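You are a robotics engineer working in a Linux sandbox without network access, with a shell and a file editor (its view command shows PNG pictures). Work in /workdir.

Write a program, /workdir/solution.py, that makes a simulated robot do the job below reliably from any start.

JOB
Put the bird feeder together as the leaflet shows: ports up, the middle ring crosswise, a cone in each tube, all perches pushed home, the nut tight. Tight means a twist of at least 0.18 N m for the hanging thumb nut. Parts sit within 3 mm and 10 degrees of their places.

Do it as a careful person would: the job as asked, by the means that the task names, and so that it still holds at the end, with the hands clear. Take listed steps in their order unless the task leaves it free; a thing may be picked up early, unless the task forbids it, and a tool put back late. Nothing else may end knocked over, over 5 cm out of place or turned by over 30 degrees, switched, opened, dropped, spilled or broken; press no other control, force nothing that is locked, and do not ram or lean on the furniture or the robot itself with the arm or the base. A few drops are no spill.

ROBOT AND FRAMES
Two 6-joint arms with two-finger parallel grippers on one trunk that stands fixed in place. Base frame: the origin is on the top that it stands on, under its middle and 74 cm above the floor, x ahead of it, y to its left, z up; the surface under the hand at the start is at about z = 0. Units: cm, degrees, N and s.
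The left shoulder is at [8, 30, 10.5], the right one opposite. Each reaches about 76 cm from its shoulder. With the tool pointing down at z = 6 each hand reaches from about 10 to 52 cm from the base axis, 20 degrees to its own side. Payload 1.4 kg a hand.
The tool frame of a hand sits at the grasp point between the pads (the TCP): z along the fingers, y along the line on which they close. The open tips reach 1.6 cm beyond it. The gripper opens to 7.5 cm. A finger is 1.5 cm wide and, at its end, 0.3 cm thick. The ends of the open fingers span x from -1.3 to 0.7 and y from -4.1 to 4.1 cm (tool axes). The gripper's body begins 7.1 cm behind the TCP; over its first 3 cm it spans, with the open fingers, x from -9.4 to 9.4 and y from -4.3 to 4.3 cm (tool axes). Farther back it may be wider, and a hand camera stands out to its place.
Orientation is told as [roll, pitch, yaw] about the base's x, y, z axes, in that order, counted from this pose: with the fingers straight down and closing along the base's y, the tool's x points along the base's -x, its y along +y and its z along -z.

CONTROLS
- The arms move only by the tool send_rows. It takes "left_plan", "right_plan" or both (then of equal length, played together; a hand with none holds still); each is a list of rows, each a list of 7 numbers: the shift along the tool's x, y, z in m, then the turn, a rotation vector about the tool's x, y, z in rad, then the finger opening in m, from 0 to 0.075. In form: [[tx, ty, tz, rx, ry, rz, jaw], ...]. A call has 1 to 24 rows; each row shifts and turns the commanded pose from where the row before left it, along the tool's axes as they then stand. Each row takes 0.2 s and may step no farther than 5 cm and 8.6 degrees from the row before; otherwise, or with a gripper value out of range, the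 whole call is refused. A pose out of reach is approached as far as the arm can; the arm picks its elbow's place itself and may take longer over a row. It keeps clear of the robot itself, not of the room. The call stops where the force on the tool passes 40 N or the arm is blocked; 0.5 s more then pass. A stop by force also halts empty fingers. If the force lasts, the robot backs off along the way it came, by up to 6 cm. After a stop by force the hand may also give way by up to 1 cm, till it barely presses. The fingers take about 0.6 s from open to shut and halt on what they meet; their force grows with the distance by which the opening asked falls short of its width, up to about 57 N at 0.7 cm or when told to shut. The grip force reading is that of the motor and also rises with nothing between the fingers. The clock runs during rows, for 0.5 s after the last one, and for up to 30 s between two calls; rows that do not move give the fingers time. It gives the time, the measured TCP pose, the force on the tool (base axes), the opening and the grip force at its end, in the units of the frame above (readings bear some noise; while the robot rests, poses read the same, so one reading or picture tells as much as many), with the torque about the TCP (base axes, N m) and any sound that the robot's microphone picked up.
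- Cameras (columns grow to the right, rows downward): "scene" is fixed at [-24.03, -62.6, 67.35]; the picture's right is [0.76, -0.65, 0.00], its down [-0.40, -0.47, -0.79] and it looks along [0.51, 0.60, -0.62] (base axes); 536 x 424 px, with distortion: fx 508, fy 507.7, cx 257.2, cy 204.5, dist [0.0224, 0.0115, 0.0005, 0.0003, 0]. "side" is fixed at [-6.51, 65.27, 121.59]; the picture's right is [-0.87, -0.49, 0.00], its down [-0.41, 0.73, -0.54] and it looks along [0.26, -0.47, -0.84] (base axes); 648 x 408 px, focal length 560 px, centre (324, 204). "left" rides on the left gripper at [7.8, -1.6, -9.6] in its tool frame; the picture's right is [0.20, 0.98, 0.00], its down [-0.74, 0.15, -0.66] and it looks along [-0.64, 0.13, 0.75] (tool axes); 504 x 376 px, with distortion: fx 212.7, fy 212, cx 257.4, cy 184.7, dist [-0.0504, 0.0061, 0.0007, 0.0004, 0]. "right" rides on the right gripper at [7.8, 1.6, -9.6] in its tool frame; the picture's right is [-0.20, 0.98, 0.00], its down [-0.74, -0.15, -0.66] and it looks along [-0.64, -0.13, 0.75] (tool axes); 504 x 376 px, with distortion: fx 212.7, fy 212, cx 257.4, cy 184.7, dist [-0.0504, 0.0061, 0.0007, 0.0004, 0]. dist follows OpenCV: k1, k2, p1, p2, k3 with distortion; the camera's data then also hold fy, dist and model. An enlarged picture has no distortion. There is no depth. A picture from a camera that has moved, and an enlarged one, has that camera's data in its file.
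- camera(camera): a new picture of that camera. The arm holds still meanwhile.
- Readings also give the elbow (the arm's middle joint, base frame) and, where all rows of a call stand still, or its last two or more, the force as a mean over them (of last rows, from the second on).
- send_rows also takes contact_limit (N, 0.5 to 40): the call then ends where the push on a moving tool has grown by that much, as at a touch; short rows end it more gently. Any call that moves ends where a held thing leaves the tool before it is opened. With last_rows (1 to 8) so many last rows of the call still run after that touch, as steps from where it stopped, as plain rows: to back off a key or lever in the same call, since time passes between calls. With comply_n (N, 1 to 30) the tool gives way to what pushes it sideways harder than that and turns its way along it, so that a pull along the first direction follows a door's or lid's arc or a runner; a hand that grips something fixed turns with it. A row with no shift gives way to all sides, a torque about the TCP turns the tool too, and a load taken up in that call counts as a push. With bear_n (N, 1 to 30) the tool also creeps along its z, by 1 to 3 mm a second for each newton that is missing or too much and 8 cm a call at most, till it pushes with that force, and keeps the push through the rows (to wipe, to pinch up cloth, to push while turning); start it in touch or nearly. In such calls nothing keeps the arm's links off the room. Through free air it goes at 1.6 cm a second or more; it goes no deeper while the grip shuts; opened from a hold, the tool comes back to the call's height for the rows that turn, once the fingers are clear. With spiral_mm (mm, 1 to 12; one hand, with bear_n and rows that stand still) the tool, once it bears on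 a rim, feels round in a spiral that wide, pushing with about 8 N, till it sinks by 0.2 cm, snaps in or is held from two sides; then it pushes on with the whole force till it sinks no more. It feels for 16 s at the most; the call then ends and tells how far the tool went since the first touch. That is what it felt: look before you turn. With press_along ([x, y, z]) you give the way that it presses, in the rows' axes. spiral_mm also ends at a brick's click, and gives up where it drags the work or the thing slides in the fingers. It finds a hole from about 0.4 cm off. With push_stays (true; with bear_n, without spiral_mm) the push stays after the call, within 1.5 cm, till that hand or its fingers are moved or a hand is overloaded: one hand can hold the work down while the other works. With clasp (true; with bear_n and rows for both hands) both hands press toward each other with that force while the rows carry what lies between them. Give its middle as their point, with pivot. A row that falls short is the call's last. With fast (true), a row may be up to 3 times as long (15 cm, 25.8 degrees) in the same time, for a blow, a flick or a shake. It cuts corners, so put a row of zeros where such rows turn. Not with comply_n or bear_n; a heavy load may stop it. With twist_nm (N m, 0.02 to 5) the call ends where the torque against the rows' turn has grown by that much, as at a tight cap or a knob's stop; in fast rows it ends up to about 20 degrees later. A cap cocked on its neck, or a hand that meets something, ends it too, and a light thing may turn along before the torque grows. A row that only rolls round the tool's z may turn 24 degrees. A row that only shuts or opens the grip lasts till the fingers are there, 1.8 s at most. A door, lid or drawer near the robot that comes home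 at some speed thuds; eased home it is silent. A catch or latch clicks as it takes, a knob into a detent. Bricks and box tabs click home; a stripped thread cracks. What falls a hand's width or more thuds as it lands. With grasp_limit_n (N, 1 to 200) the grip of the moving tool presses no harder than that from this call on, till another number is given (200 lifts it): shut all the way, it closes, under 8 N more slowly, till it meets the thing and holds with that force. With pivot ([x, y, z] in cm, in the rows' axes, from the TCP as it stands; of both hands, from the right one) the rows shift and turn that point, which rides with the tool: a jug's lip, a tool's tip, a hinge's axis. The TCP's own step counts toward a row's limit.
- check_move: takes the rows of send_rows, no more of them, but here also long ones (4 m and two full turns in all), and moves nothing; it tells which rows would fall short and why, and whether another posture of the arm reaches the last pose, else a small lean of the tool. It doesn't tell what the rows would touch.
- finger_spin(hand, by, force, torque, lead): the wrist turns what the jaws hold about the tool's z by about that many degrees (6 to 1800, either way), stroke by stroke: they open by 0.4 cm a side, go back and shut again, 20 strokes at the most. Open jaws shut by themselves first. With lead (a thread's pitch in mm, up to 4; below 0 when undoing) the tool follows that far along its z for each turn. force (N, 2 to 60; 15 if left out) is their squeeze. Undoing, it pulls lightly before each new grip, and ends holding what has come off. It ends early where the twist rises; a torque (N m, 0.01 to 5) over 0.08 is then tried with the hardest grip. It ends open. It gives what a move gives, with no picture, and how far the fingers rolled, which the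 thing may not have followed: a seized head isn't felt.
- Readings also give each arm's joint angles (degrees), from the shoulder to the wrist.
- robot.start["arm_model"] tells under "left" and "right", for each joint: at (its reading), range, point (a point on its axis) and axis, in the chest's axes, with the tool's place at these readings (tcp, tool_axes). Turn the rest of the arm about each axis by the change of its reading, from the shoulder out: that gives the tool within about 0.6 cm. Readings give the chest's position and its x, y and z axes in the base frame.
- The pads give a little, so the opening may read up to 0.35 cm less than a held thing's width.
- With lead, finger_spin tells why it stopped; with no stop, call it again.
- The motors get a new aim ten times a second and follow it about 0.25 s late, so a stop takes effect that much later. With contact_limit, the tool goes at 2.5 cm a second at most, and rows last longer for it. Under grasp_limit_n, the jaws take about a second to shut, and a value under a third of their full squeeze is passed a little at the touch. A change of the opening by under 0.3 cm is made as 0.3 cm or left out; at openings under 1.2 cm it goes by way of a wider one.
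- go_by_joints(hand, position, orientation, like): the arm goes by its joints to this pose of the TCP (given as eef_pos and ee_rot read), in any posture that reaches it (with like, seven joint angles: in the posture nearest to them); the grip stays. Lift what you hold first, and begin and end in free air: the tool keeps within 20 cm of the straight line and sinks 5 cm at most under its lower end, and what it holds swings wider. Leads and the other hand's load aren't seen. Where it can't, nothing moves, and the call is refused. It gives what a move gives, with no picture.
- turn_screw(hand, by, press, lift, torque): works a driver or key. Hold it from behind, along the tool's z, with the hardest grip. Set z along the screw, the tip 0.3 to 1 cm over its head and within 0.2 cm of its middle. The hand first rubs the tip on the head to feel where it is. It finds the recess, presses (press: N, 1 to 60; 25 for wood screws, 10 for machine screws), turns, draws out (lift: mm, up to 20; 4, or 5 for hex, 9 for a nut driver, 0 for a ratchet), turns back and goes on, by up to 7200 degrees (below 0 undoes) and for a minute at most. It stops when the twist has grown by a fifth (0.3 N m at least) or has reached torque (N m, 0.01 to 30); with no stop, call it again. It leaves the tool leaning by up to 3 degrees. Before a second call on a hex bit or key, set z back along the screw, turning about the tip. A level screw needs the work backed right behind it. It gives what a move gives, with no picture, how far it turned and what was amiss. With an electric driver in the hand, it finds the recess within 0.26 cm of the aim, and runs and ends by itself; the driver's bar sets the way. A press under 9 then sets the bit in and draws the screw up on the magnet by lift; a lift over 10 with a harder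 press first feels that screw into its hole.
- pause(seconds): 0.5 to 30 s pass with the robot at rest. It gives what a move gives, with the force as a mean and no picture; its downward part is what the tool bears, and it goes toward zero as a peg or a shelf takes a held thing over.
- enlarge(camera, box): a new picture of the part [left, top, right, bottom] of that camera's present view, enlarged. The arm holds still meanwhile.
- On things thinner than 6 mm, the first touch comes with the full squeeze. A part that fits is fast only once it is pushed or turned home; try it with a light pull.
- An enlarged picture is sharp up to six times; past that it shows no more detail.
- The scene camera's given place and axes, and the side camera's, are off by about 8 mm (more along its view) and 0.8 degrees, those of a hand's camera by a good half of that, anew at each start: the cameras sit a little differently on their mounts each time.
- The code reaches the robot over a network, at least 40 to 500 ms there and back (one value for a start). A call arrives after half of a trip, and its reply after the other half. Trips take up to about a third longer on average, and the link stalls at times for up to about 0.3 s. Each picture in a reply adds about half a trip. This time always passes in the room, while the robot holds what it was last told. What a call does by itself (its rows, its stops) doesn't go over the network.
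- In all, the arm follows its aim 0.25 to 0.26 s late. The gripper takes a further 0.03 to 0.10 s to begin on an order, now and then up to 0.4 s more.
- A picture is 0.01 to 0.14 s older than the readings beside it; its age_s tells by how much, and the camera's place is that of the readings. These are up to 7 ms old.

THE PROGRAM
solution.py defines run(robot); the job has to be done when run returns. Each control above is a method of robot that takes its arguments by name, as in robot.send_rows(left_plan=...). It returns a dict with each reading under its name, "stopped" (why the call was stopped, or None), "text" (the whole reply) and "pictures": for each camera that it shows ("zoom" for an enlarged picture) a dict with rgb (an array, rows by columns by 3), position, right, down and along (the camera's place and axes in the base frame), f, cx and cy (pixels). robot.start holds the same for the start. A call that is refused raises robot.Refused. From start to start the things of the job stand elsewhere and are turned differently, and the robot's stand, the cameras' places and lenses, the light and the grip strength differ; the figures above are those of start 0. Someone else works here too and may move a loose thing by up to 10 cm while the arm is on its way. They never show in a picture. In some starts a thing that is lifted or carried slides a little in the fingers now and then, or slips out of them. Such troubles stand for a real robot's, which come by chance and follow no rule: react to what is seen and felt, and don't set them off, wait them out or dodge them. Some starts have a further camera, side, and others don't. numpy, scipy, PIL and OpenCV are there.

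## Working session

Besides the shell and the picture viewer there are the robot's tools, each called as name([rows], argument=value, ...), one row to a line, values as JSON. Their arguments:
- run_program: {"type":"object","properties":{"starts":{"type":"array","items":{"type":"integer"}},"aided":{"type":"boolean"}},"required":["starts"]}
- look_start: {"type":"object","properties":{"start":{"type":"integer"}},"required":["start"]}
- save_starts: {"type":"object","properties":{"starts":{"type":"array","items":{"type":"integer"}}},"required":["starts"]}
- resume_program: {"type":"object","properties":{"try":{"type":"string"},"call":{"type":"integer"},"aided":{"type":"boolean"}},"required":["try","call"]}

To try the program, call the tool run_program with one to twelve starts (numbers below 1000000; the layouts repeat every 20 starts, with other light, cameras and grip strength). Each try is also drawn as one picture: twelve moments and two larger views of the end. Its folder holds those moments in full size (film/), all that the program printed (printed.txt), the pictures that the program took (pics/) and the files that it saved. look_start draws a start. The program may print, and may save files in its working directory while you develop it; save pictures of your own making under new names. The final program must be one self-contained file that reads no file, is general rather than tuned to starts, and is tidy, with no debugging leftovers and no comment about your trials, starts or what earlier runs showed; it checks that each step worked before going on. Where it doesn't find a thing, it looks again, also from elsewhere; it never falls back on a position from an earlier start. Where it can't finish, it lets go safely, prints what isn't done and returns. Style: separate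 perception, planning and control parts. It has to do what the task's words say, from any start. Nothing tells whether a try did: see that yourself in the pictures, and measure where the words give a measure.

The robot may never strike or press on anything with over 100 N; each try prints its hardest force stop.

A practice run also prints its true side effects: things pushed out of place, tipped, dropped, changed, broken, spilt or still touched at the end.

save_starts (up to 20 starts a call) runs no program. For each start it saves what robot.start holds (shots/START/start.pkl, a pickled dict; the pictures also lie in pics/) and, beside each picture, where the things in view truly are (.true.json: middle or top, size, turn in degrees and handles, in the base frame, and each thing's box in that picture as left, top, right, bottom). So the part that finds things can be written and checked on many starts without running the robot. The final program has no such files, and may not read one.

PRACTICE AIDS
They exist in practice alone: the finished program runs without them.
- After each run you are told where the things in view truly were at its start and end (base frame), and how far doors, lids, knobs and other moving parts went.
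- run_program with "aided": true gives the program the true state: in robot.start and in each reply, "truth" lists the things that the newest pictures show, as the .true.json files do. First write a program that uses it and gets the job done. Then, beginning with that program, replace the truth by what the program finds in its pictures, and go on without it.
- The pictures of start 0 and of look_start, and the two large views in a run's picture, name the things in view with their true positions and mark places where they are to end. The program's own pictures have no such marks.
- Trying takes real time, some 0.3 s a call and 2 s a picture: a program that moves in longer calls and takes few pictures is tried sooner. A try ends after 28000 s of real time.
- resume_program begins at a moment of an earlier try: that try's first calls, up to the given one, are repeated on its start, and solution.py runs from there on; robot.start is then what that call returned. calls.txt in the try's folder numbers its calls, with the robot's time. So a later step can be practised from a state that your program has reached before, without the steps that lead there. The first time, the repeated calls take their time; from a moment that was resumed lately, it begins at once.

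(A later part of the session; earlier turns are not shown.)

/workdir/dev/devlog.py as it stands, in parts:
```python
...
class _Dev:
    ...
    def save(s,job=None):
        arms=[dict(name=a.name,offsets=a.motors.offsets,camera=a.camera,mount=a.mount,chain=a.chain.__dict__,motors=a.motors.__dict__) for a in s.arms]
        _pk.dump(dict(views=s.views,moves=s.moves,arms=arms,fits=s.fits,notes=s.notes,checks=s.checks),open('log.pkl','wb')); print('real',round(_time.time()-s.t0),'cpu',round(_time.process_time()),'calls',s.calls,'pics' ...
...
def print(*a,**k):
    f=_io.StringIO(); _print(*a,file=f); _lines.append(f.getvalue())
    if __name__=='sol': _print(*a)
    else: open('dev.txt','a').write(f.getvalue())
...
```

run_program(starts=[191,192,193,194,195,196,197,198,199,200,201,202])

```text
start 191: the program ran to its end; ended at 2396 s after 1837 calls; force stops 0; side effects: none; picture: runs/049_start191/film.png
truly, at the start (base frame, cm): bird feeder base middle [31.0, -8.0, 12.4], turned -90.0 degrees; port ring middle [44.1, 30.6, 1.9], turned -90.0 degrees; yellow seed cone middle [44.0, 13.0, 1.7], turned -90.0 degrees; clear seed tube middle [44.1, 20.4, 2.3], turned -90.0 degrees; wooden perch middle [29.4, -36.2, 2.0], turned -83.0 degrees; wooden perch middle [30.9, -48.5, 2.0], turned -83.0 degrees; port ring middle [34.1, 30.7, 1.9], turned -90.0 degrees; yellow seed cone middle [34.0, 13.1, 1.7], turned -90.0 degrees; clear seed tube middle [34.1, 20.5, 2.3], turned -90.0 degrees; wooden perch middle [24.4, -36.8, 2.0], turned -83.0 degrees; wooden perch middle [26.0, -49.1, 2.0], turned -83.0 degrees; port ring middle [24.1, 30.7, 1.9], turned -90.0 degrees; yellow seed cone middle [24.0, 13.1, 1.7], turned -90.0 degrees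; clear seed tube middle [24.1, 20.5, 2.3], turned -90.0 degrees; wooden perch middle [19.4, -37.4, 2.0], turned -83.0 degrees; wooden perch middle [21.0, -49.7, 2.0], turned -83.0 degrees
truly, at the end (base frame, cm): bird feeder base middle [31.2, -8.1, 12.4], turned -90.0 degrees; port ring middle [31.1, -8.0, 9.1], turned -91.0 degrees; yellow seed cone middle [31.1, -8.1, 11.3], turned 153.0 degrees; clear seed tube middle [31.1, -8.1, 11.9], turned -68.0 degrees; wooden perch middle [31.0, -14.1, 8.5], turned 89.0 degrees; wooden perch middle [25.1, -8.1, 2.9], turned -180.0 degrees; port ring middle [31.2, -8.1, 3.5], turned -180.0 degrees; yellow seed cone middle [31.2, -8.1, 5.7], turned 180.0 degrees; clear seed tube middle [31.1, -8.1, 17.5], turned -75.0 degrees; wooden perch middle [37.2, -8.1, 14.1], turned 0.0 degrees; wooden perch middle [37.3, -8.0, 2.9], turned 0.0 degrees; port ring middle [31.1, -8.1, 14.7], turned 180.0 degrees; yellow seed cone middle [31.2, -8.1, 16.9], turned -165.0 degrees; clear seed tube middle [31.2, -8.0, 6.3], turned -174.0 degrees; wooden perch middle [25.1, -8.1, 14.1], turned 179.0 degrees; wooden perch middle [31.3, -2.0, 8.5], turned 88.0 degrees
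Setback: the washer isn't where it was.
The feeder is put together and its nut is tight.

start 192: the program ran to its end; ended at 2268 s after 1617 calls; force stops 0; side effects: none; picture: runs/049_start192/film.png
truly, at the start (base frame, cm): bird feeder base middle [31.0, -8.0, 12.4], turned -90.0 degrees; port ring middle [42.7, 30.7, 1.9], turned -91.0 degrees; yellow seed cone middle [42.5, 13.1, 1.7], turned -91.0 degrees; clear seed tube middle [42.6, 20.5, 2.3], turned -91.0 degrees; wooden perch middle [31.6, -32.3, 2.0], turned -90.0 degrees; wooden perch middle [31.6, -44.7, 2.0], turned -90.0 degrees; port ring middle [32.7, 30.8, 1.9], turned -91.0 degrees; yellow seed cone middle [32.5, 13.2, 1.7], turned -91.0 degrees; clear seed tube middle [32.6, 20.6, 2.3], turned -91.0 degrees; wooden perch middle [26.6, -32.3, 2.0], turned -90.0 degrees; wooden perch middle [26.6, -44.7, 2.0], turned -90.0 degrees; port ring middle [22.7, 31.0, 1.9], turned -91.0 degrees; yellow seed cone middle [22.5, 13.4, 1.7], turned -91.0 degrees; clear seed tube middle [22.6, 20.8, 2.3], turned -91.0 degrees; wooden perch middle [21.6, -32.3, 2.0], turned -90.0 degrees; wooden perch middle [21.6, -44.7, 2.0], turned -90.0 degrees
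truly, at the end (base frame, cm): bird feeder base middle [31.1, -8.1, 12.4], turned -90.0 degrees; port ring middle [31.2, -8.1, 9.1], turned -89.0 degrees; yellow seed cone middle [31.1, -8.1, 11.3], turned -168.0 degrees; clear seed tube middle [31.2, -8.2, 6.3], turned -91.0 degrees; wooden perch middle [37.2, -8.1, 2.9], turned 0.0 degrees; wooden perch middle [31.1, -2.1, 8.5], turned 91.0 degrees; port ring middle [31.2, -8.2, 3.5], turned 0.0 degrees; yellow seed cone middle [31.2, -8.1, 5.7], turned 168.0 degrees; clear seed tube middle [31.2, -8.2, 17.5], turned -71.0 degrees; wooden perch middle [31.3, -14.2, 8.5], turned -89.0 degrees; wooden perch middle [25.1, -8.2, 14.1], turned 180.0 degrees; port ring middle [31.2, -8.2, 14.7], turned 0.0 degrees; yellow seed cone middle [31.2, -8.2, 16.9], turned -171.0 degrees; clear seed tube middle [31.2, -8.1, 11.9], turned -158.0 degrees; wooden perch middle [25.1, -8.2, 2.9], turned 0.0 degrees; wooden perch middle [37.2, -8.2, 14.1], turned 0.0 degrees
The feeder is put together and its nut is tight.

start 193: the program ran to its end; ended at 2312 s after 1725 calls; force stops 0; side effects: none; picture: runs/049_start193/film.png
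truly, at the start (base frame, cm): bird feeder base middle [31.0, 22.0, 12.4], turned -90.0 degrees; port ring middle [42.7, 59.7, 1.9], turned -91.0 degrees; yellow seed cone middle [42.6, 42.1, 1.7], turned -91.0 degrees; clear seed tube middle [42.6, 49.5, 2.3], turned -91.0 degrees; wooden perch middle [31.0, -4.8, 2.0], turned -93.0 degrees; wooden perch middle [30.4, -17.2, 2.0], turned -93.0 degrees; port ring middle [32.7, 59.8, 1.9], turned -91.0 degrees; yellow seed cone middle [32.6, 42.2, 1.7], turned -91.0 degrees; clear seed tube middle [32.6, 49.6, 2.3], turned -91.0 degrees; wooden perch middle [26.0, -4.6, 2.0], turned -93.0 degrees; wooden perch middle [25.4, -16.9, 2.0], turned -93.0 degrees; port ring middle [22.7, 59.9, 1.9], turned -91.0 degrees; yellow seed cone middle [22.6, 42.3, 1.7], turned -91.0 degrees; clear seed tube middle [22.6, 49.7, 2.3], turned -91.0 degrees; wooden perch middle [21.0, -4.3, 2.0], turned -93.0 degrees; wooden perch middle [20.4, -16.7, 2.0], turned -93.0 degrees
truly, at the end (base frame, cm): bird feeder base middle [30.3, 21.8, 12.4], turned -94.0 degrees; port ring middle [30.4, 21.8, 14.7], turned 176.0 degrees; yellow seed cone middle [30.3, 21.8, 11.3], turned -174.0 degrees; clear seed tube middle [30.4, 21.8, 17.5], turned 164.0 degrees; wooden perch middle [36.4, 21.3, 14.1], turned 175.0 degrees; wooden perch middle [30.8, 27.9, 8.5], turned -94.0 degrees; port ring middle [30.4, 21.8, 9.1], turned 86.0 degrees; yellow seed cone middle [30.3, 21.8, 16.9], turned -76.0 degrees; clear seed tube middle [30.3, 21.8, 6.3], turned -173.0 degrees; wooden perch middle [29.9, 15.8, 8.5], turned 85.0 degrees; wooden perch middle [36.4, 21.3, 2.9], turned 175.0 degrees; port ring middle [30.3, 21.8, 3.5], turned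 175.0 degrees; yellow seed cone middle [30.3, 21.8, 5.7], turned 142.0 degrees; clear seed tube middle [30.4, 21.8, 11.9], turned -113.0 degrees; wooden perch middle [24.3, 22.3, 14.1], turned -5.0 degrees; wooden perch middle [24.3, 22.3, 2.9], turned -5.0 degrees
The feeder is put together and its nut is tight.

start 194: the program ran to its end; ended at 2208 s after 1704 calls; force stops 0; side effects: none; picture: runs/049_start194/film.png
truly, at the start (base frame, cm): bird feeder base middle [26.0, -3.0, 12.4], turned -90.0 degrees; port ring middle [39.5, 34.7, 1.9], turned -90.0 degrees; yellow seed cone middle [39.5, 17.1, 1.7], turned -90.0 degrees; clear seed tube middle [39.5, 24.5, 2.3], turned -90.0 degrees; wooden perch middle [26.9, -30.6, 2.0], turned -90.0 degrees; wooden perch middle [26.9, -43.0, 2.0], turned -90.0 degrees; port ring middle [29.5, 34.7, 1.9], turned -90.0 degrees; yellow seed cone middle [29.5, 17.1, 1.7], turned -90.0 degrees; clear seed tube middle [29.5, 24.5, 2.3], turned -90.0 degrees; wooden perch middle [21.9, -30.6, 2.0], turned -90.0 degrees; wooden perch middle [21.9, -43.0, 2.0], turned -90.0 degrees; port ring middle [19.5, 34.7, 1.9], turned -90.0 degrees; yellow seed cone middle [19.5, 17.1, 1.7], turned -90.0 degrees; clear seed tube middle [19.5, 24.5, 2.3], turned -90.0 degrees; wooden perch middle [16.9, -30.6, 2.0], turned -90.0 degrees; wooden perch middle [16.9, -43.0, 2.0], turned -90.0 degrees
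truly, at the end (base frame, cm): bird feeder base middle [27.7, -2.3, 12.4], turned -136.0 degrees; port ring middle [27.6, -2.4, 9.0], turned -137.0 degrees; yellow seed cone middle [27.6, -2.3, 5.7], turned 135.0 degrees; clear seed tube middle [27.6, -2.3, 6.3], turned -168.0 degrees; wooden perch middle [23.5, 2.0, 14.1], turned 133.0 degrees; wooden perch middle [32.0, 1.8, 8.5], turned 43.0 degrees; port ring middle [27.6, -2.3, 3.5], turned -48.0 degrees; yellow seed cone middle [27.7, -2.4, 11.2], turned 122.0 degrees; clear seed tube middle [27.6, -2.4, 11.8], turned -108.0 degrees; wooden perch middle [31.6, -6.9, 2.9], turned -48.0 degrees; wooden perch middle [23.2, -6.6, 8.5], turned -137.0 degrees; port ring middle [27.6, -2.4, 14.6], turned 133.0 degrees; yellow seed cone middle [27.7, -2.4, 16.8], turned -105.0 degrees; clear seed tube middle [27.6, -2.4, 17.4], turned 178.0 degrees; wooden perch middle [31.8, -6.8, 14.1], turned -47.0 degrees; wooden perch middle [23.6, 2.2, 2.9], turned 132.0 degrees
The feeder is put together and its nut is tight.

start 195: the program ran to its end; ended at 2182 s after 1666 calls; force stops 0; side effects: none; picture: runs/049_start195/film.png
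truly, at the start (base frame, cm): bird feeder base middle [26.0, -3.0, 12.4], turned -90.0 degrees; port ring middle [39.5, 34.7, 1.9], turned -90.0 degrees; yellow seed cone middle [39.5, 17.1, 1.7], turned -90.0 degrees; clear seed tube middle [39.5, 24.5, 2.3], turned -90.0 degrees; wooden perch middle [26.6, -27.3, 2.0], turned -90.0 degrees; wooden perch middle [26.6, -39.7, 2.0], turned -90.0 degrees; port ring middle [29.5, 34.7, 1.9], turned -90.0 degrees; yellow seed cone middle [29.5, 17.1, 1.7], turned -90.0 degrees; clear seed tube middle [29.5, 24.5, 2.3], turned -90.0 degrees; wooden perch middle [21.6, -27.3, 2.0], turned -90.0 degrees; wooden perch middle [21.6, -39.7, 2.0], turned -90.0 degrees; port ring middle [19.5, 34.7, 1.9], turned -90.0 degrees; yellow seed cone middle [19.5, 17.1, 1.7], turned -90.0 degrees; clear seed tube middle [19.5, 24.5, 2.3], turned -90.0 degrees; wooden perch middle [16.6, -27.3, 2.0], turned -90.0 degrees; wooden perch middle [16.6, -39.7, 2.0], turned -90.0 degrees
truly, at the end (base frame, cm): bird feeder base middle [26.3, -2.8, 12.4], turned -102.0 degrees; port ring middle [26.3, -2.9, 9.1], turned -104.0 degrees; yellow seed cone middle [26.4, -2.9, 5.7], turned 149.0 degrees; clear seed tube middle [26.3, -2.9, 6.3], turned -131.0 degrees; wooden perch middle [32.3, -4.2, 2.9], turned -12.0 degrees; wooden perch middle [24.9, -8.7, 8.5], turned -104.0 degrees; port ring middle [26.3, -2.9, 3.5], turned -12.0 degrees; yellow seed cone middle [26.3, -2.9, 11.3], turned 154.0 degrees; clear seed tube middle [26.3, -2.9, 11.9], turned -87.0 degrees; wooden perch middle [27.7, 3.0, 8.5], turned -104.0 degrees; wooden perch middle [32.2, -4.2, 14.1], turned -13.0 degrees; port ring middle [26.3, -2.9, 14.7], turned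 -13.0 degrees; yellow seed cone middle [26.3, -2.9, 16.9], turned 177.0 degrees; clear seed tube middle [26.3, -2.9, 17.5], turned -145.0 degrees; wooden perch middle [20.4, -1.5, 14.1], turned 167.0 degrees; wooden perch middle [20.4, -1.6, 2.9], turned 168.0 degrees
The feeder is put together and its nut is tight.

start 196: the program ran to its end; ended at 2330 s after 1620 calls; force stops 0; side effects: none; picture: runs/049_start196/film.png
truly, at the start (base frame, cm): bird feeder base middle [31.0, -3.0, 12.4], turned -90.0 degrees; port ring middle [44.5, 34.7, 1.9], turned -90.0 degrees; yellow seed cone middle [44.5, 17.1, 1.7], turned -90.0 degrees; clear seed tube middle [44.5, 24.5, 2.3], turned -90.0 degrees; wooden perch middle [31.6, -27.3, 2.0], turned -90.0 degrees; wooden perch middle [31.6, -39.7, 2.0], turned -90.0 degrees; port ring middle [34.5, 34.7, 1.9], turned -90.0 degrees; yellow seed cone middle [34.5, 17.1, 1.7], turned -90.0 degrees; clear seed tube middle [34.5, 24.5, 2.3], turned -90.0 degrees; wooden perch middle [26.6, -27.3, 2.0], turned -90.0 degrees; wooden perch middle [26.6, -39.7, 2.0], turned -90.0 degrees; port ring middle [24.5, 34.7, 1.9], turned -90.0 degrees; yellow seed cone middle [24.5, 17.1, 1.7], turned -90.0 degrees; clear seed tube middle [24.5, 24.5, 2.3], turned -90.0 degrees; wooden perch middle [21.6, -27.3, 2.0], turned -90.0 degrees; wooden perch middle [21.6, -39.7, 2.0], turned -90.0 degrees
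truly, at the end (base frame, cm): bird feeder base middle [31.3, -2.9, 12.4], turned -95.0 degrees; port ring middle [31.3, -2.8, 14.7], turned 173.0 degrees; yellow seed cone middle [31.4, -2.8, 11.3], turned -168.0 degrees; clear seed tube middle [31.3, -2.8, 17.5], turned -129.0 degrees; wooden perch middle [31.9, 3.2, 8.5], turned 85.0 degrees; wooden perch middle [30.7, -8.9, 8.5], turned -96.0 degrees; port ring middle [31.3, -2.8, 3.5], turned -5.0 degrees; yellow seed cone middle [31.3, -2.8, 5.7], turned 169.0 degrees; clear seed tube middle [31.4, -2.9, 11.9], turned -90.0 degrees; wooden perch middle [37.3, -3.6, 14.1], turned 173.0 degrees; wooden perch middle [25.3, -2.1, 14.1], turned -7.0 degrees; port ring middle [31.3, -2.8, 9.1], turned -96.0 degrees; yellow seed cone middle [31.3, -2.8, 16.9], turned -174.0 degrees; clear seed tube middle [31.3, -2.8, 6.3], turned -175.0 degrees; wooden perch middle [25.3, -2.3, 2.9], turned -5.0 degrees; wooden perch middle [37.3, -3.3, 2.9], turned -5.0 degrees
The feeder is put together and its nut is tight.

start 197: the program ran to its end; ended at 2199 s after 1590 calls; force stops 0; side effects: none; picture: runs/049_start197/film.png
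truly, at the start (base frame, cm): bird feeder base middle [31.0, -8.0, 12.4], turned -90.0 degrees; port ring middle [42.4, 30.8, 1.9], turned -89.0 degrees; yellow seed cone middle [42.8, 13.2, 1.7], turned -89.0 degrees; clear seed tube middle [42.7, 20.6, 2.3], turned -89.0 degrees; wooden perch middle [32.9, -36.8, 2.0], turned -89.0 degrees; wooden perch middle [33.2, -49.2, 2.0], turned -89.0 degrees; port ring middle [32.5, 30.6, 1.9], turned -89.0 degrees; yellow seed cone middle [32.8, 13.0, 1.7], turned -89.0 degrees; clear seed tube middle [32.7, 20.4, 2.3], turned -89.0 degrees; wooden perch middle [27.9, -37.0, 2.0], turned -89.0 degrees; wooden perch middle [28.2, -49.4, 2.0], turned -89.0 degrees; port ring middle [22.5, 30.4, 1.9], turned -89.0 degrees; yellow seed cone middle [22.8, 12.8, 1.7], turned -89.0 degrees; clear seed tube middle [22.7, 20.2, 2.3], turned -89.0 degrees; wooden perch middle [22.9, -37.1, 2.0], turned -89.0 degrees; wooden perch middle [23.2, -49.5, 2.0], turned -89.0 degrees
truly, at the end (base frame, cm): bird feeder base middle [30.9, -8.0, 12.4], turned -91.0 degrees; port ring middle [30.9, -8.1, 9.1], turned -92.0 degrees; yellow seed cone middle [30.9, -8.0, 5.7], turned 167.0 degrees; clear seed tube middle [30.9, -8.1, 6.3], turned -110.0 degrees; wooden perch middle [37.0, -8.2, 2.9], turned 178.0 degrees; wooden perch middle [30.7, -14.1, 8.5], turned -92.0 degrees; port ring middle [30.9, -8.0, 3.5], turned 178.0 degrees; yellow seed cone middle [30.9, -8.0, 11.3], turned 172.0 degrees; clear seed tube middle [30.9, -8.1, 17.5], turned -77.0 degrees; wooden perch middle [24.9, -7.9, 2.9], turned -2.0 degrees; wooden perch middle [24.9, -7.8, 14.1], turned 177.0 degrees; port ring middle [30.9, -8.1, 14.7], turned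 178.0 degrees; yellow seed cone middle [30.9, -8.1, 16.9], turned -145.0 degrees; clear seed tube middle [30.9, -8.0, 11.9], turned -158.0 degrees; wooden perch middle [37.0, -8.3, 14.1], turned 177.0 degrees; wooden perch middle [31.1, -2.0, 8.5], turned 88.0 degrees
The feeder is put together and its nut is tight.

start 198: the program ran to its end; ended at 2430 s after 1782 calls; force stops 0; side effects: none; picture: runs/049_start198/film.png
truly, at the start (base frame, cm): bird feeder base middle [26.0, -3.0, 12.4], turned -90.0 degrees; port ring middle [39.5, 34.7, 1.9], turned -90.0 degrees; yellow seed cone middle [39.5, 17.1, 1.7], turned -90.0 degrees; clear seed tube middle [39.5, 24.5, 2.3], turned -90.0 degrees; wooden perch middle [26.6, -27.3, 2.0], turned -90.0 degrees; wooden perch middle [26.6, -39.7, 2.0], turned -90.0 degrees; port ring middle [29.5, 34.7, 1.9], turned -90.0 degrees; yellow seed cone middle [29.5, 17.1, 1.7], turned -90.0 degrees; clear seed tube middle [29.5, 24.5, 2.3], turned -90.0 degrees; wooden perch middle [21.6, -27.3, 2.0], turned -90.0 degrees; wooden perch middle [21.6, -39.7, 2.0], turned -90.0 degrees; port ring middle [19.5, 34.7, 1.9], turned -90.0 degrees; yellow seed cone middle [19.5, 17.1, 1.7], turned -90.0 degrees; clear seed tube middle [19.5, 24.5, 2.3], turned -90.0 degrees; wooden perch middle [16.6, -27.3, 2.0], turned -90.0 degrees; wooden perch middle [16.6, -39.7, 2.0], turned -90.0 degrees
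truly, at the end (base frame, cm): bird feeder base middle [26.2, -3.1, 12.4], turned -90.0 degrees; port ring middle [26.2, -3.1, 9.1], turned 91.0 degrees; yellow seed cone middle [26.2, -3.1, 5.7], turned 176.0 degrees; clear seed tube middle [26.2, -3.1, 6.3], turned -76.0 degrees; wooden perch middle [20.1, -3.2, 2.9], turned -179.0 degrees; wooden perch middle [32.2, -3.0, 2.9], turned 1.0 degrees; port ring middle [26.2, -3.1, 3.5], turned -179.0 degrees; yellow seed cone middle [26.2, -3.1, 11.3], turned -177.0 degrees; clear seed tube middle [26.2, -3.1, 11.9], turned -65.0 degrees; wooden perch middle [26.1, 3.0, 8.5], turned 90.0 degrees; wooden perch middle [32.3, -3.1, 14.1], turned 180.0 degrees; port ring middle [26.2, -3.1, 14.7], turned 0.0 degrees; yellow seed cone middle [26.2, -3.0, 16.9], turned -163.0 degrees; clear seed tube middle [26.2, -3.1, 17.5], turned -82.0 degrees; wooden perch middle [20.2, -3.1, 14.1], turned -180.0 degrees; wooden perch middle [26.2, -9.2, 8.5], turned -90.0 degrees
Setback: the tube isn't where it was.
The feeder is put together and its nut is tight.

start 199: the program ran to its end; ended at 2561 s after 1950 calls; force stops 0; side effects: none; picture: runs/049_start199/film.png
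truly, at the start (base frame, cm): bird feeder base middle [26.0, -3.0, 12.4], turned -90.0 degrees; port ring middle [39.1, 35.5, 1.9], turned -91.0 degrees; yellow seed cone middle [39.0, 17.9, 1.7], turned -91.0 degrees; clear seed tube middle [39.0, 25.3, 2.3], turned -91.0 degrees; wooden perch middle [26.6, -27.3, 2.0], turned -90.0 degrees; wooden perch middle [26.6, -39.7, 2.0], turned -90.0 degrees; port ring middle [29.1, 35.6, 1.9], turned -91.0 degrees; yellow seed cone middle [29.0, 18.0, 1.7], turned -91.0 degrees; clear seed tube middle [29.0, 25.4, 2.3], turned -91.0 degrees; wooden perch middle [21.6, -27.3, 2.0], turned -90.0 degrees; wooden perch middle [21.6, -39.7, 2.0], turned -90.0 degrees; port ring middle [19.1, 35.7, 1.9], turned -91.0 degrees; yellow seed cone middle [19.0, 18.1, 1.7], turned -91.0 degrees; clear seed tube middle [19.0, 25.5, 2.3], turned -91.0 degrees; wooden perch middle [16.6, -27.3, 2.0], turned -90.0 degrees; wooden perch middle [16.6, -39.7, 2.0], turned -90.0 degrees
truly, at the end (base frame, cm): bird feeder base middle [26.5, -3.4, 12.4], turned -86.0 degrees; port ring middle [26.5, -3.4, 9.1], turned 93.0 degrees; yellow seed cone middle [26.5, -3.4, 5.7], turned 173.0 degrees; clear seed tube middle [26.6, -3.4, 6.3], turned -70.0 degrees; wooden perch middle [20.5, -3.7, 2.9], turned 3.0 degrees; wooden perch middle [26.9, -9.4, 8.5], turned 94.0 degrees; port ring middle [26.6, -3.4, 3.5], turned 4.0 degrees; yellow seed cone middle [26.5, -3.4, 11.3], turned -176.0 degrees; clear seed tube middle [26.5, -3.4, 17.5], turned -85.0 degrees; wooden perch middle [32.6, -3.0, 2.9], turned 3.0 degrees; wooden perch middle [32.5, -3.0, 14.1], turned 3.0 degrees; port ring middle [26.5, -3.4, 14.7], turned 3.0 degrees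; yellow seed cone middle [26.5, -3.4, 16.9], turned -53.0 degrees; clear seed tube middle [26.5, -3.3, 11.9], turned -138.0 degrees; wooden perch middle [20.5, -3.7, 14.1], turned 3.0 degrees; wooden perch middle [26.2, 2.7, 8.5], turned 93.0 degrees
Setback: the ring doesn't sit in the fingers.
Setback: the left arm was stopped: stopped in row 1 (left hand): the held thing left the tool; the commanded pose is now the measured one.
Setback: the left arm was stopped: stopped in row 4 (left hand): the held thing left the tool; the commanded pose is now the measured one.
The feeder is put together and its nut is tight.

start 200: the program ran to its end; ended at 2422 s after 1671 calls; force stops 0; side effects: none; picture: runs/049_start200/film.png
truly, at the start (base frame, cm): bird feeder base middle [31.0, -3.0, 12.4], turned -90.0 degrees; port ring middle [44.1, 35.0, 1.9], turned -90.0 degrees; yellow seed cone middle [44.1, 17.4, 1.7], turned -90.0 degrees; clear seed tube middle [44.1, 24.8, 2.3], turned -90.0 degrees; wooden perch middle [30.4, -27.3, 2.0], turned -90.0 degrees; wooden perch middle [30.4, -39.7, 2.0], turned -90.0 degrees; port ring middle [34.1, 35.0, 1.9], turned -90.0 degrees; yellow seed cone middle [34.1, 17.4, 1.7], turned -90.0 degrees; clear seed tube middle [34.1, 24.8, 2.3], turned -90.0 degrees; wooden perch middle [25.4, -27.3, 2.0], turned -90.0 degrees; wooden perch middle [25.4, -39.7, 2.0], turned -90.0 degrees; port ring middle [24.1, 35.0, 1.9], turned -90.0 degrees; yellow seed cone middle [24.1, 17.4, 1.7], turned -90.0 degrees; clear seed tube middle [24.1, 24.8, 2.3], turned -90.0 degrees; wooden perch middle [20.4, -27.3, 2.0], turned -90.0 degrees; wooden perch middle [20.4, -39.7, 2.0], turned -90.0 degrees
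truly, at the end (base frame, cm): bird feeder base middle [31.1, -3.3, 12.4], turned -89.0 degrees; port ring middle [31.1, -3.3, 9.1], turned -91.0 degrees; yellow seed cone middle [31.1, -3.4, 5.7], turned 175.0 degrees; clear seed tube middle [31.1, -3.4, 6.3], turned -61.0 degrees; wooden perch middle [25.0, -3.3, 2.9], turned -2.0 degrees; wooden perch middle [31.2, 2.7, 8.5], turned -92.0 degrees; port ring middle [31.1, -3.4, 3.5], turned -1.0 degrees; yellow seed cone middle [31.1, -3.4, 11.3], turned 167.0 degrees; clear seed tube middle [31.1, -3.4, 17.5], turned -93.0 degrees; wooden perch middle [37.1, -3.2, 14.1], turned 1.0 degrees; wooden perch middle [30.9, -9.4, 8.5], turned -92.0 degrees; port ring middle [31.1, -3.4, 14.7], turned 2.0 degrees; yellow seed cone middle [31.0, -3.4, 16.9], turned -164.0 degrees; clear seed tube middle [31.1, -3.4, 11.9], turned 180.0 degrees; wooden perch middle [37.2, -3.5, 2.9], turned -1.0 degrees; wooden perch middle [25.0, -3.5, 14.1], turned 2.0 degrees
The feeder is put together and its nut is tight.

start 201: the program ran to its end; ended at 2690 s after 1661 calls; force stops 0; side effects: none; picture: runs/049_start201/film.png
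truly, at the start (base frame, cm): bird feeder base middle [31.0, -8.0, 12.4], turned -90.0 degrees; port ring middle [43.2, 30.2, 1.9], turned -92.0 degrees; yellow seed cone middle [42.7, 12.6, 1.7], turned -92.0 degrees; clear seed tube middle [42.9, 20.0, 2.3], turned -92.0 degrees; wooden perch middle [32.8, -36.6, 2.0], turned -96.0 degrees; wooden perch middle [31.5, -48.9, 2.0], turned -96.0 degrees; port ring middle [33.2, 30.5, 1.9], turned -92.0 degrees; yellow seed cone middle [32.7, 12.9, 1.7], turned -92.0 degrees; clear seed tube middle [32.9, 20.3, 2.3], turned -92.0 degrees; wooden perch middle [27.8, -36.1, 2.0], turned -96.0 degrees; wooden perch middle [26.5, -48.4, 2.0], turned -96.0 degrees; port ring middle [23.2, 30.8, 1.9], turned -92.0 degrees; yellow seed cone middle [22.7, 13.2, 1.7], turned -92.0 degrees; clear seed tube middle [22.9, 20.6, 2.3], turned -92.0 degrees; wooden perch middle [22.8, -35.6, 2.0], turned -96.0 degrees; wooden perch middle [21.6, -47.9, 2.0], turned -96.0 degrees
truly, at the end (base frame, cm): bird feeder base middle [31.3, -7.8, 12.4], turned -92.0 degrees; port ring middle [31.2, -7.8, 9.1], turned -94.0 degrees; yellow seed cone middle [31.3, -7.8, 16.9], turned -169.0 degrees; clear seed tube middle [31.3, -7.9, 6.3], turned -80.0 degrees; wooden perch middle [25.2, -7.3, 14.1], turned 175.0 degrees; wooden perch middle [25.2, -7.6, 2.9], turned 177.0 degrees; port ring middle [31.3, -7.8, 3.5], turned 177.0 degrees; yellow seed cone middle [31.3, -7.8, 5.7], turned 171.0 degrees; clear seed tube middle [31.2, -7.9, 11.9], turned -155.0 degrees; wooden perch middle [37.3, -8.1, 2.9], turned 177.0 degrees; wooden perch middle [30.8, -13.9, 8.5], turned -95.0 degrees; port ring middle [31.3, -7.8, 14.7], turned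 -5.0 degrees; yellow seed cone middle [31.3, -7.8, 11.3], turned -167.0 degrees; clear seed tube middle [31.3, -7.8, 17.5], turned -170.0 degrees; wooden perch middle [31.7, -1.8, 8.5], turned 85.0 degrees; wooden perch middle [37.3, -8.3, 14.1], turned -5.0 degrees
The feeder is put together and its nut is tight.

start 202: the program ran to its end; ended at 2886 s after 1700 calls; force stops 0; side effects: none; picture: runs/049_start202/film.png
truly, at the start (base frame, cm): bird feeder base middle [26.0, -8.0, 12.4], turned -90.0 degrees; port ring middle [38.4, 31.2, 1.9], turned -88.0 degrees; yellow seed cone middle [38.9, 13.6, 1.7], turned -88.0 degrees; clear seed tube middle [38.7, 21.0, 2.3], turned -88.0 degrees; wooden perch middle [26.6, -32.3, 2.0], turned -90.0 degrees; wooden perch middle [26.6, -44.7, 2.0], turned -90.0 degrees; port ring middle [28.4, 31.0, 1.9], turned -88.0 degrees; yellow seed cone middle [28.9, 13.4, 1.7], turned -88.0 degrees; clear seed tube middle [28.7, 20.8, 2.3], turned -88.0 degrees; wooden perch middle [21.6, -32.3, 2.0], turned -90.0 degrees; wooden perch middle [21.6, -44.7, 2.0], turned -90.0 degrees; port ring middle [18.4, 30.7, 1.9], turned -88.0 degrees; yellow seed cone middle [18.9, 13.1, 1.7], turned -88.0 degrees; clear seed tube middle [18.7, 20.5, 2.3], turned -88.0 degrees; wooden perch middle [16.6, -32.3, 2.0], turned -90.0 degrees; wooden perch middle [16.6, -44.7, 2.0], turned -90.0 degrees
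truly, at the end (base frame, cm): bird feeder base middle [27.3, -8.3, 12.4], turned -176.0 degrees; port ring middle [27.3, -8.3, 9.1], turned -177.0 degrees; yellow seed cone middle [27.3, -8.3, 5.7], turned 77.0 degrees; clear seed tube middle [27.3, -8.3, 6.3], turned 166.0 degrees; wooden perch middle [21.2, -8.6, 8.5], turned 3.0 degrees; wooden perch middle [27.6, -14.4, 14.1], turned -87.0 degrees; port ring middle [27.3, -8.3, 3.5], turned -86.0 degrees; yellow seed cone middle [27.3, -8.3, 11.3], turned 90.0 degrees; clear seed tube middle [27.3, -8.3, 11.9], turned -153.0 degrees; wooden perch middle [27.7, -14.3, 2.9], turned -86.0 degrees; wooden perch middle [33.3, -8.1, 8.5], turned 2.0 degrees; port ring middle [27.3, -8.3, 14.7], turned -86.0 degrees; yellow seed cone middle [27.3, -8.3, 16.9], turned 128.0 degrees; clear seed tube middle [27.3, -8.3, 17.4], turned 136.0 degrees; wooden perch middle [26.9, -2.3, 14.1], turned 94.0 degrees; wooden perch middle [27.0, -2.3, 2.9], turned 93.0 degrees
The feeder is put together and its nut is tight.
```

```bash
cd /workdir; md5sum solution.py dev/final_c18.py; ls runs/049_start191; ls runs/049_start191/film; ls runs/049_start191/pics | wc -l; ls runs/049_start191/pics | tail -6; tail -22 runs/049_start202/calls.txt | cut -c1-260; for s in $(seq 191 202); do echo "$s twist-stops $(grep -ciE 'stopped.*(torque|twist)' runs/049_start$s/calls.txt) thuds $(grep -ci thud runs/049_start$s/calls.txt) cracks $(grep -ci crack runs/049_start$s/calls.txt)"; done
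```

```text
83ae12aed46dbbea9bb833d2a203d27c  solution.py
83ae12aed46dbbea9bb833d2a203d27c  dev/final_c18.py
calls.txt
film
film.png
pics
printed.txt
solution.py
00_0s.png
01_46s.png
02_105s.png
03_204s.png
04_330s.png
05_531s.png
06_812s.png
07_1009s.png
08_1241s.png
09_1528s.png
10_1984s.png
11_2396s.png
1254
994_zoom.json
994_zoom.png
996_zoom.json
996_zoom.png
998_zoom.json
998_zoom.png
1679 2836.5 s send_rows
1680 2837.7 s send_rows
1681 2842.4 s camera
1682 2844.0 s send_rows
1683 2844.4 s camera
1684 2847.7 s send_rows
1685 2850.4 s send_rows
1686 2867.4 s camera
1687 2869.5 s send_rows
1688 2869.9 s enlarge
1689 2871.9 s send_rows
1690 2872.3 s enlarge
1691 2874.3 s send_rows
1692 2874.7 s enlarge
1693 2876.6 s send_rows
1694 2877.0 s enlarge
1695 2878.8 s send_rows
1696 2879.2 s enlarge
1697 2881.0 s send_rows
1698 2882.7 s send_rows
1699 2884.5 s send_rows
1700 2886.2 s send_rows
191 twist-stops 0 thuds 0 cracks 0
192 twist-stops 0 thuds 0 cracks 0
193 twist-stops 0 thuds 0 cracks 0
194 twist-stops 0 thuds 0 cracks 0
195 twist-stops 0 thuds 0 cracks 0
196 twist-stops 0 thuds 0 cracks 0
197 twist-stops 0 thuds 0 cracks 0
198 twist-stops 0 thuds 0 cracks 0
199 twist-stops 0 thuds 0 cracks 0
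200 twist-stops 0 thuds 0 cracks 0
201 twist-stops 0 thuds 0 cracks 0
202 twist-stops 0 thuds 0 cracks 0
```

View /workdir/runs/049_start202/film.png

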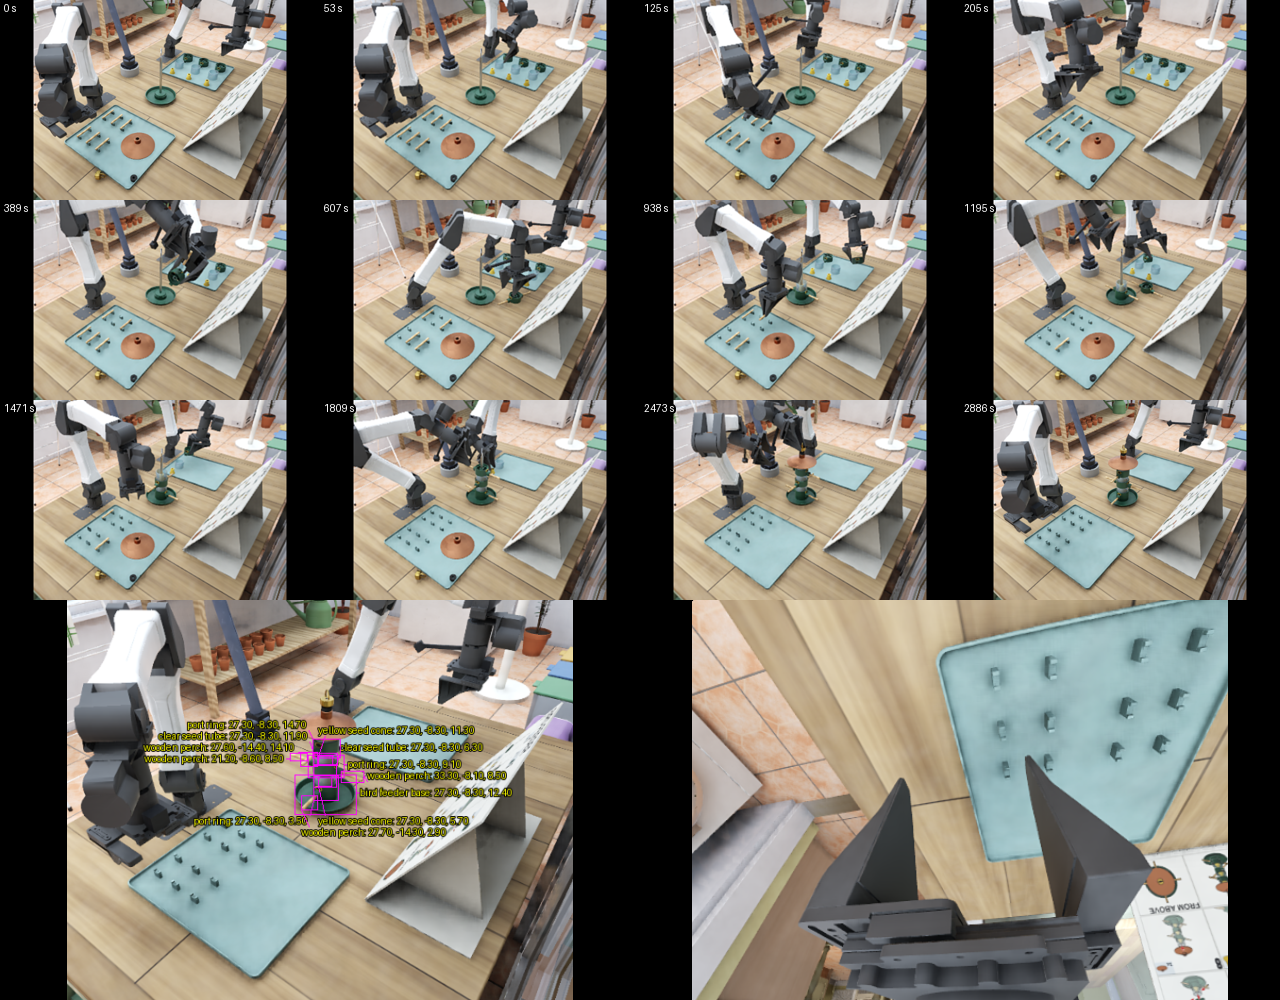

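```bash
cd /workdir && md5sum solution.py dev/final_c18.py && ls runs | tail -15 && ls runs/049_start191 runs/049_start191/film && ls runs/049_start191/pics | sort -n | tail -8
```

```text
83ae12aed46dbbea9bb833d2a203d27c  solution.py
83ae12aed46dbbea9bb833d2a203d27c  dev/final_c18.py
048_start550
048_start557
048_start558
049_start191
049_start192
049_start193
049_start194
049_start195
049_start196
049_start197
049_start198
049_start199
049_start200
049_start201
049_start202
runs/049_start191:
calls.txt
film
film.png
pics
printed.txt
solution.py

runs/049_start191/film:
00_0s.png
01_46s.png
02_105s.png
03_204s.png
04_330s.png
05_531s.png
06_812s.png
07_1009s.png
08_1241s.png
09_1528s.png
10_1984s.png
11_2396s.png
1896_right.json
1896_right.png
1898_right.json
1898_right.png
1900_right.json
1900_right.png
1904_right.json
1904_right.png
```

```bash
cd /workdir && for s in $(seq 191 202); do echo "== $s"; cat runs/049_start$s/printed.txt | tail -6; ls runs/049_start$s/pics/*.png | xargs -n1 basename | sort -n | tail -4 | tr '\n' ' '; echo; done; tail -30 runs/049_start191/calls.txt | cut -c1-200
```

```text
== 191
Setback: the washer isn't where it was.
The feeder is put together and its nut is tight.
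1896_right.png 1898_right.png 1900_right.png 1904_right.png 
== 192
The feeder is put together and its nut is tight.
1658_zoom.png 1660_zoom.png 1671_zoom.png 1680_right.png 
== 193
The feeder is put together and its nut is tight.
1777_right.png 1779_right.png 1781_right.png 1783_right.png 
== 194
The feeder is put together and its nut is tight.
1753_zoom.png 1761_right.png 1763_right.png 1765_right.png 
== 195
The feeder is put together and its nut is tight.
1722_right.png 1724_right.png 1726_right.png 1728_right.png 
== 196
The feeder is put together and its nut is tight.
1682_right.png 1684_zoom.png 1686_right.png 1688_zoom.png 
== 197
The feeder is put together and its nut is tight.
1642_zoom.png 1650_right.png 1652_right.png 1654_right.png 
== 198
Setback: the tube isn't where it was.
The feeder is put together and its nut is tight.
1833_zoom.png 1842_right.png 1844_right.png 1846_right.png 
== 199
Setback: the ring doesn't sit in the fingers.
Setback: the left arm was stopped: stopped in row 1 (left hand): the held thing left the tool; the commanded pose is now the measured one.
Setback: the left arm was stopped: stopped in row 4 (left hand): the held thing left the tool; the commanded pose is now the measured one.
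The feeder is put together and its nut is tight.
2008_right.png 2010_right.png 2012_right.png 2014_right.png 
== 200
The feeder is put together and its nut is tight.
1726_zoom.png 1734_right.png 1736_right.png 1738_right.png 
== 201
The feeder is put together and its nut is tight.
1723_right.png 1725_right.png 1727_right.png 1730_right.png 
== 202
The feeder is put together and its nut is tight.
1761_zoom.png 1763_zoom.png 1765_zoom.png 1767_zoom.png 
1808 2361.8 s enlarge
1809 2363.0 s send_rows
1810 2363.8 s send_rows
1811 2364.6 s send_rows
1812 2366.1 s send_rows
1813 2366.9 s send_rows
1814 2367.7 s send_rows
1815 2370.5 s send_rows
1816 2371.3 s send_rows
1817 2372.1 s send_rows
1818 2373.1 s send_rows
1819 2373.2 s enlarge
1820 2375.3 s send_rows
1821 2376.1 s send_rows
1822 2376.9 s send_rows
1823 2377.7 s send_rows
1824 2378.6 s send_rows
1825 2379.3 s send_rows
1826 2380.2 s send_rows
1827 2383.2 s camera
1828 2384.3 s send_rows
1829 2384.4 s camera
1830 2385.9 s send_rows
1831 2386.0 s camera
1832 2387.4 s send_rows
1833 2388.6 s send_rows
1834 2390.1 s send_rows
1835 2390.2 s camera
1836 2393.0 s send_rows
1837 2395.8 s send_rows
```

```bash
cd /workdir && mkdir -p dev/check049 && cat > dev/check049/sheet.py <<'E'
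import glob,os
from PIL import Image, ImageDraw
tiles=[]
for s in range(191,203):
    d=f'runs/049_start{s}/pics'
    z=sorted(glob.glob(d+'/*_zoom.png'),key=lambda p:int(os.path.basename(p).split('_')[0]))
    im=Image.open(z[-1]).convert('RGB'); print(s,z[-1],im.size)
    im=im.resize((400,int(400*im.size[1]/im.size[0])))
    ImageDraw.Draw(im).text((4,4),f'{s} {os.path.basename(z[-1])}',fill=(255,0,0))
    tiles.append(im)
h=max(t.size[1] for t in tiles)
S=Image.new('RGB',(1600,3*h))
for i,t in enumerate(tiles): S.paste(t,(400*(i%4),h*(i//4)))
S.save('dev/check049/last_zoom.png')
tiles=[]
for s in range(191,203):
    p=sorted(glob.glob(f'runs/049_start{s}/film/11_*.png'))[-1]
    im=Image.open(p).convert('RGB'); print(p,im.size)
    im=im.resize((480,int(480*im.size[1]/im.size[0])))
    ImageDraw.Draw(im).text((4,4),f'{s}',fill=(255,0,0))
    tiles.append(im)
h=max(t.size[1] for t in tiles)
S=Image.new('RGB',(1920,3*h))
for i,t in enumerate(tiles): S.paste(t,(480*(i%4),h*(i//4)))
S.save('dev/check049/end.png')
E
python3 dev/check049/sheet.py
```

```text
191 runs/049_start191/pics/1888_zoom.png (504, 376)
192 runs/049_start192/pics/1671_zoom.png (504, 376)
193 runs/049_start193/pics/1769_zoom.png (504, 376)
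194 runs/049_start194/pics/1753_zoom.png (504, 376)
195 runs/049_start195/pics/1714_zoom.png (504, 376)
196 runs/049_start196/pics/1688_zoom.png (648, 408)
197 runs/049_start197/pics/1642_zoom.png (504, 376)
198 runs/049_start198/pics/1833_zoom.png (504, 376)
199 runs/049_start199/pics/1998_zoom.png (504, 376)
200 runs/049_start200/pics/1726_zoom.png (504, 376)
201 runs/049_start201/pics/1715_zoom.png (504, 376)
202 runs/049_start202/pics/1767_zoom.png (536, 421)
runs/049_start191/film/11_2396s.png (640, 400)
runs/049_start192/film/11_2268s.png (640, 400)
runs/049_start193/film/11_2312s.png (640, 400)
runs/049_start194/film/11_2208s.png (640, 400)
runs/049_start195/film/11_2182s.png (640, 400)
runs/049_start196/film/11_2330s.png (640, 400)
runs/049_start197/film/11_2199s.png (640, 400)
runs/049_start198/film/11_2430s.png (640, 400)
runs/049_start199/film/11_2561s.png (640, 400)
runs/049_start200/film/11_2422s.png (640, 400)
runs/049_start201/film/11_2690s.png (640, 400)
runs/049_start202/film/11_2886s.png (640, 400)
```

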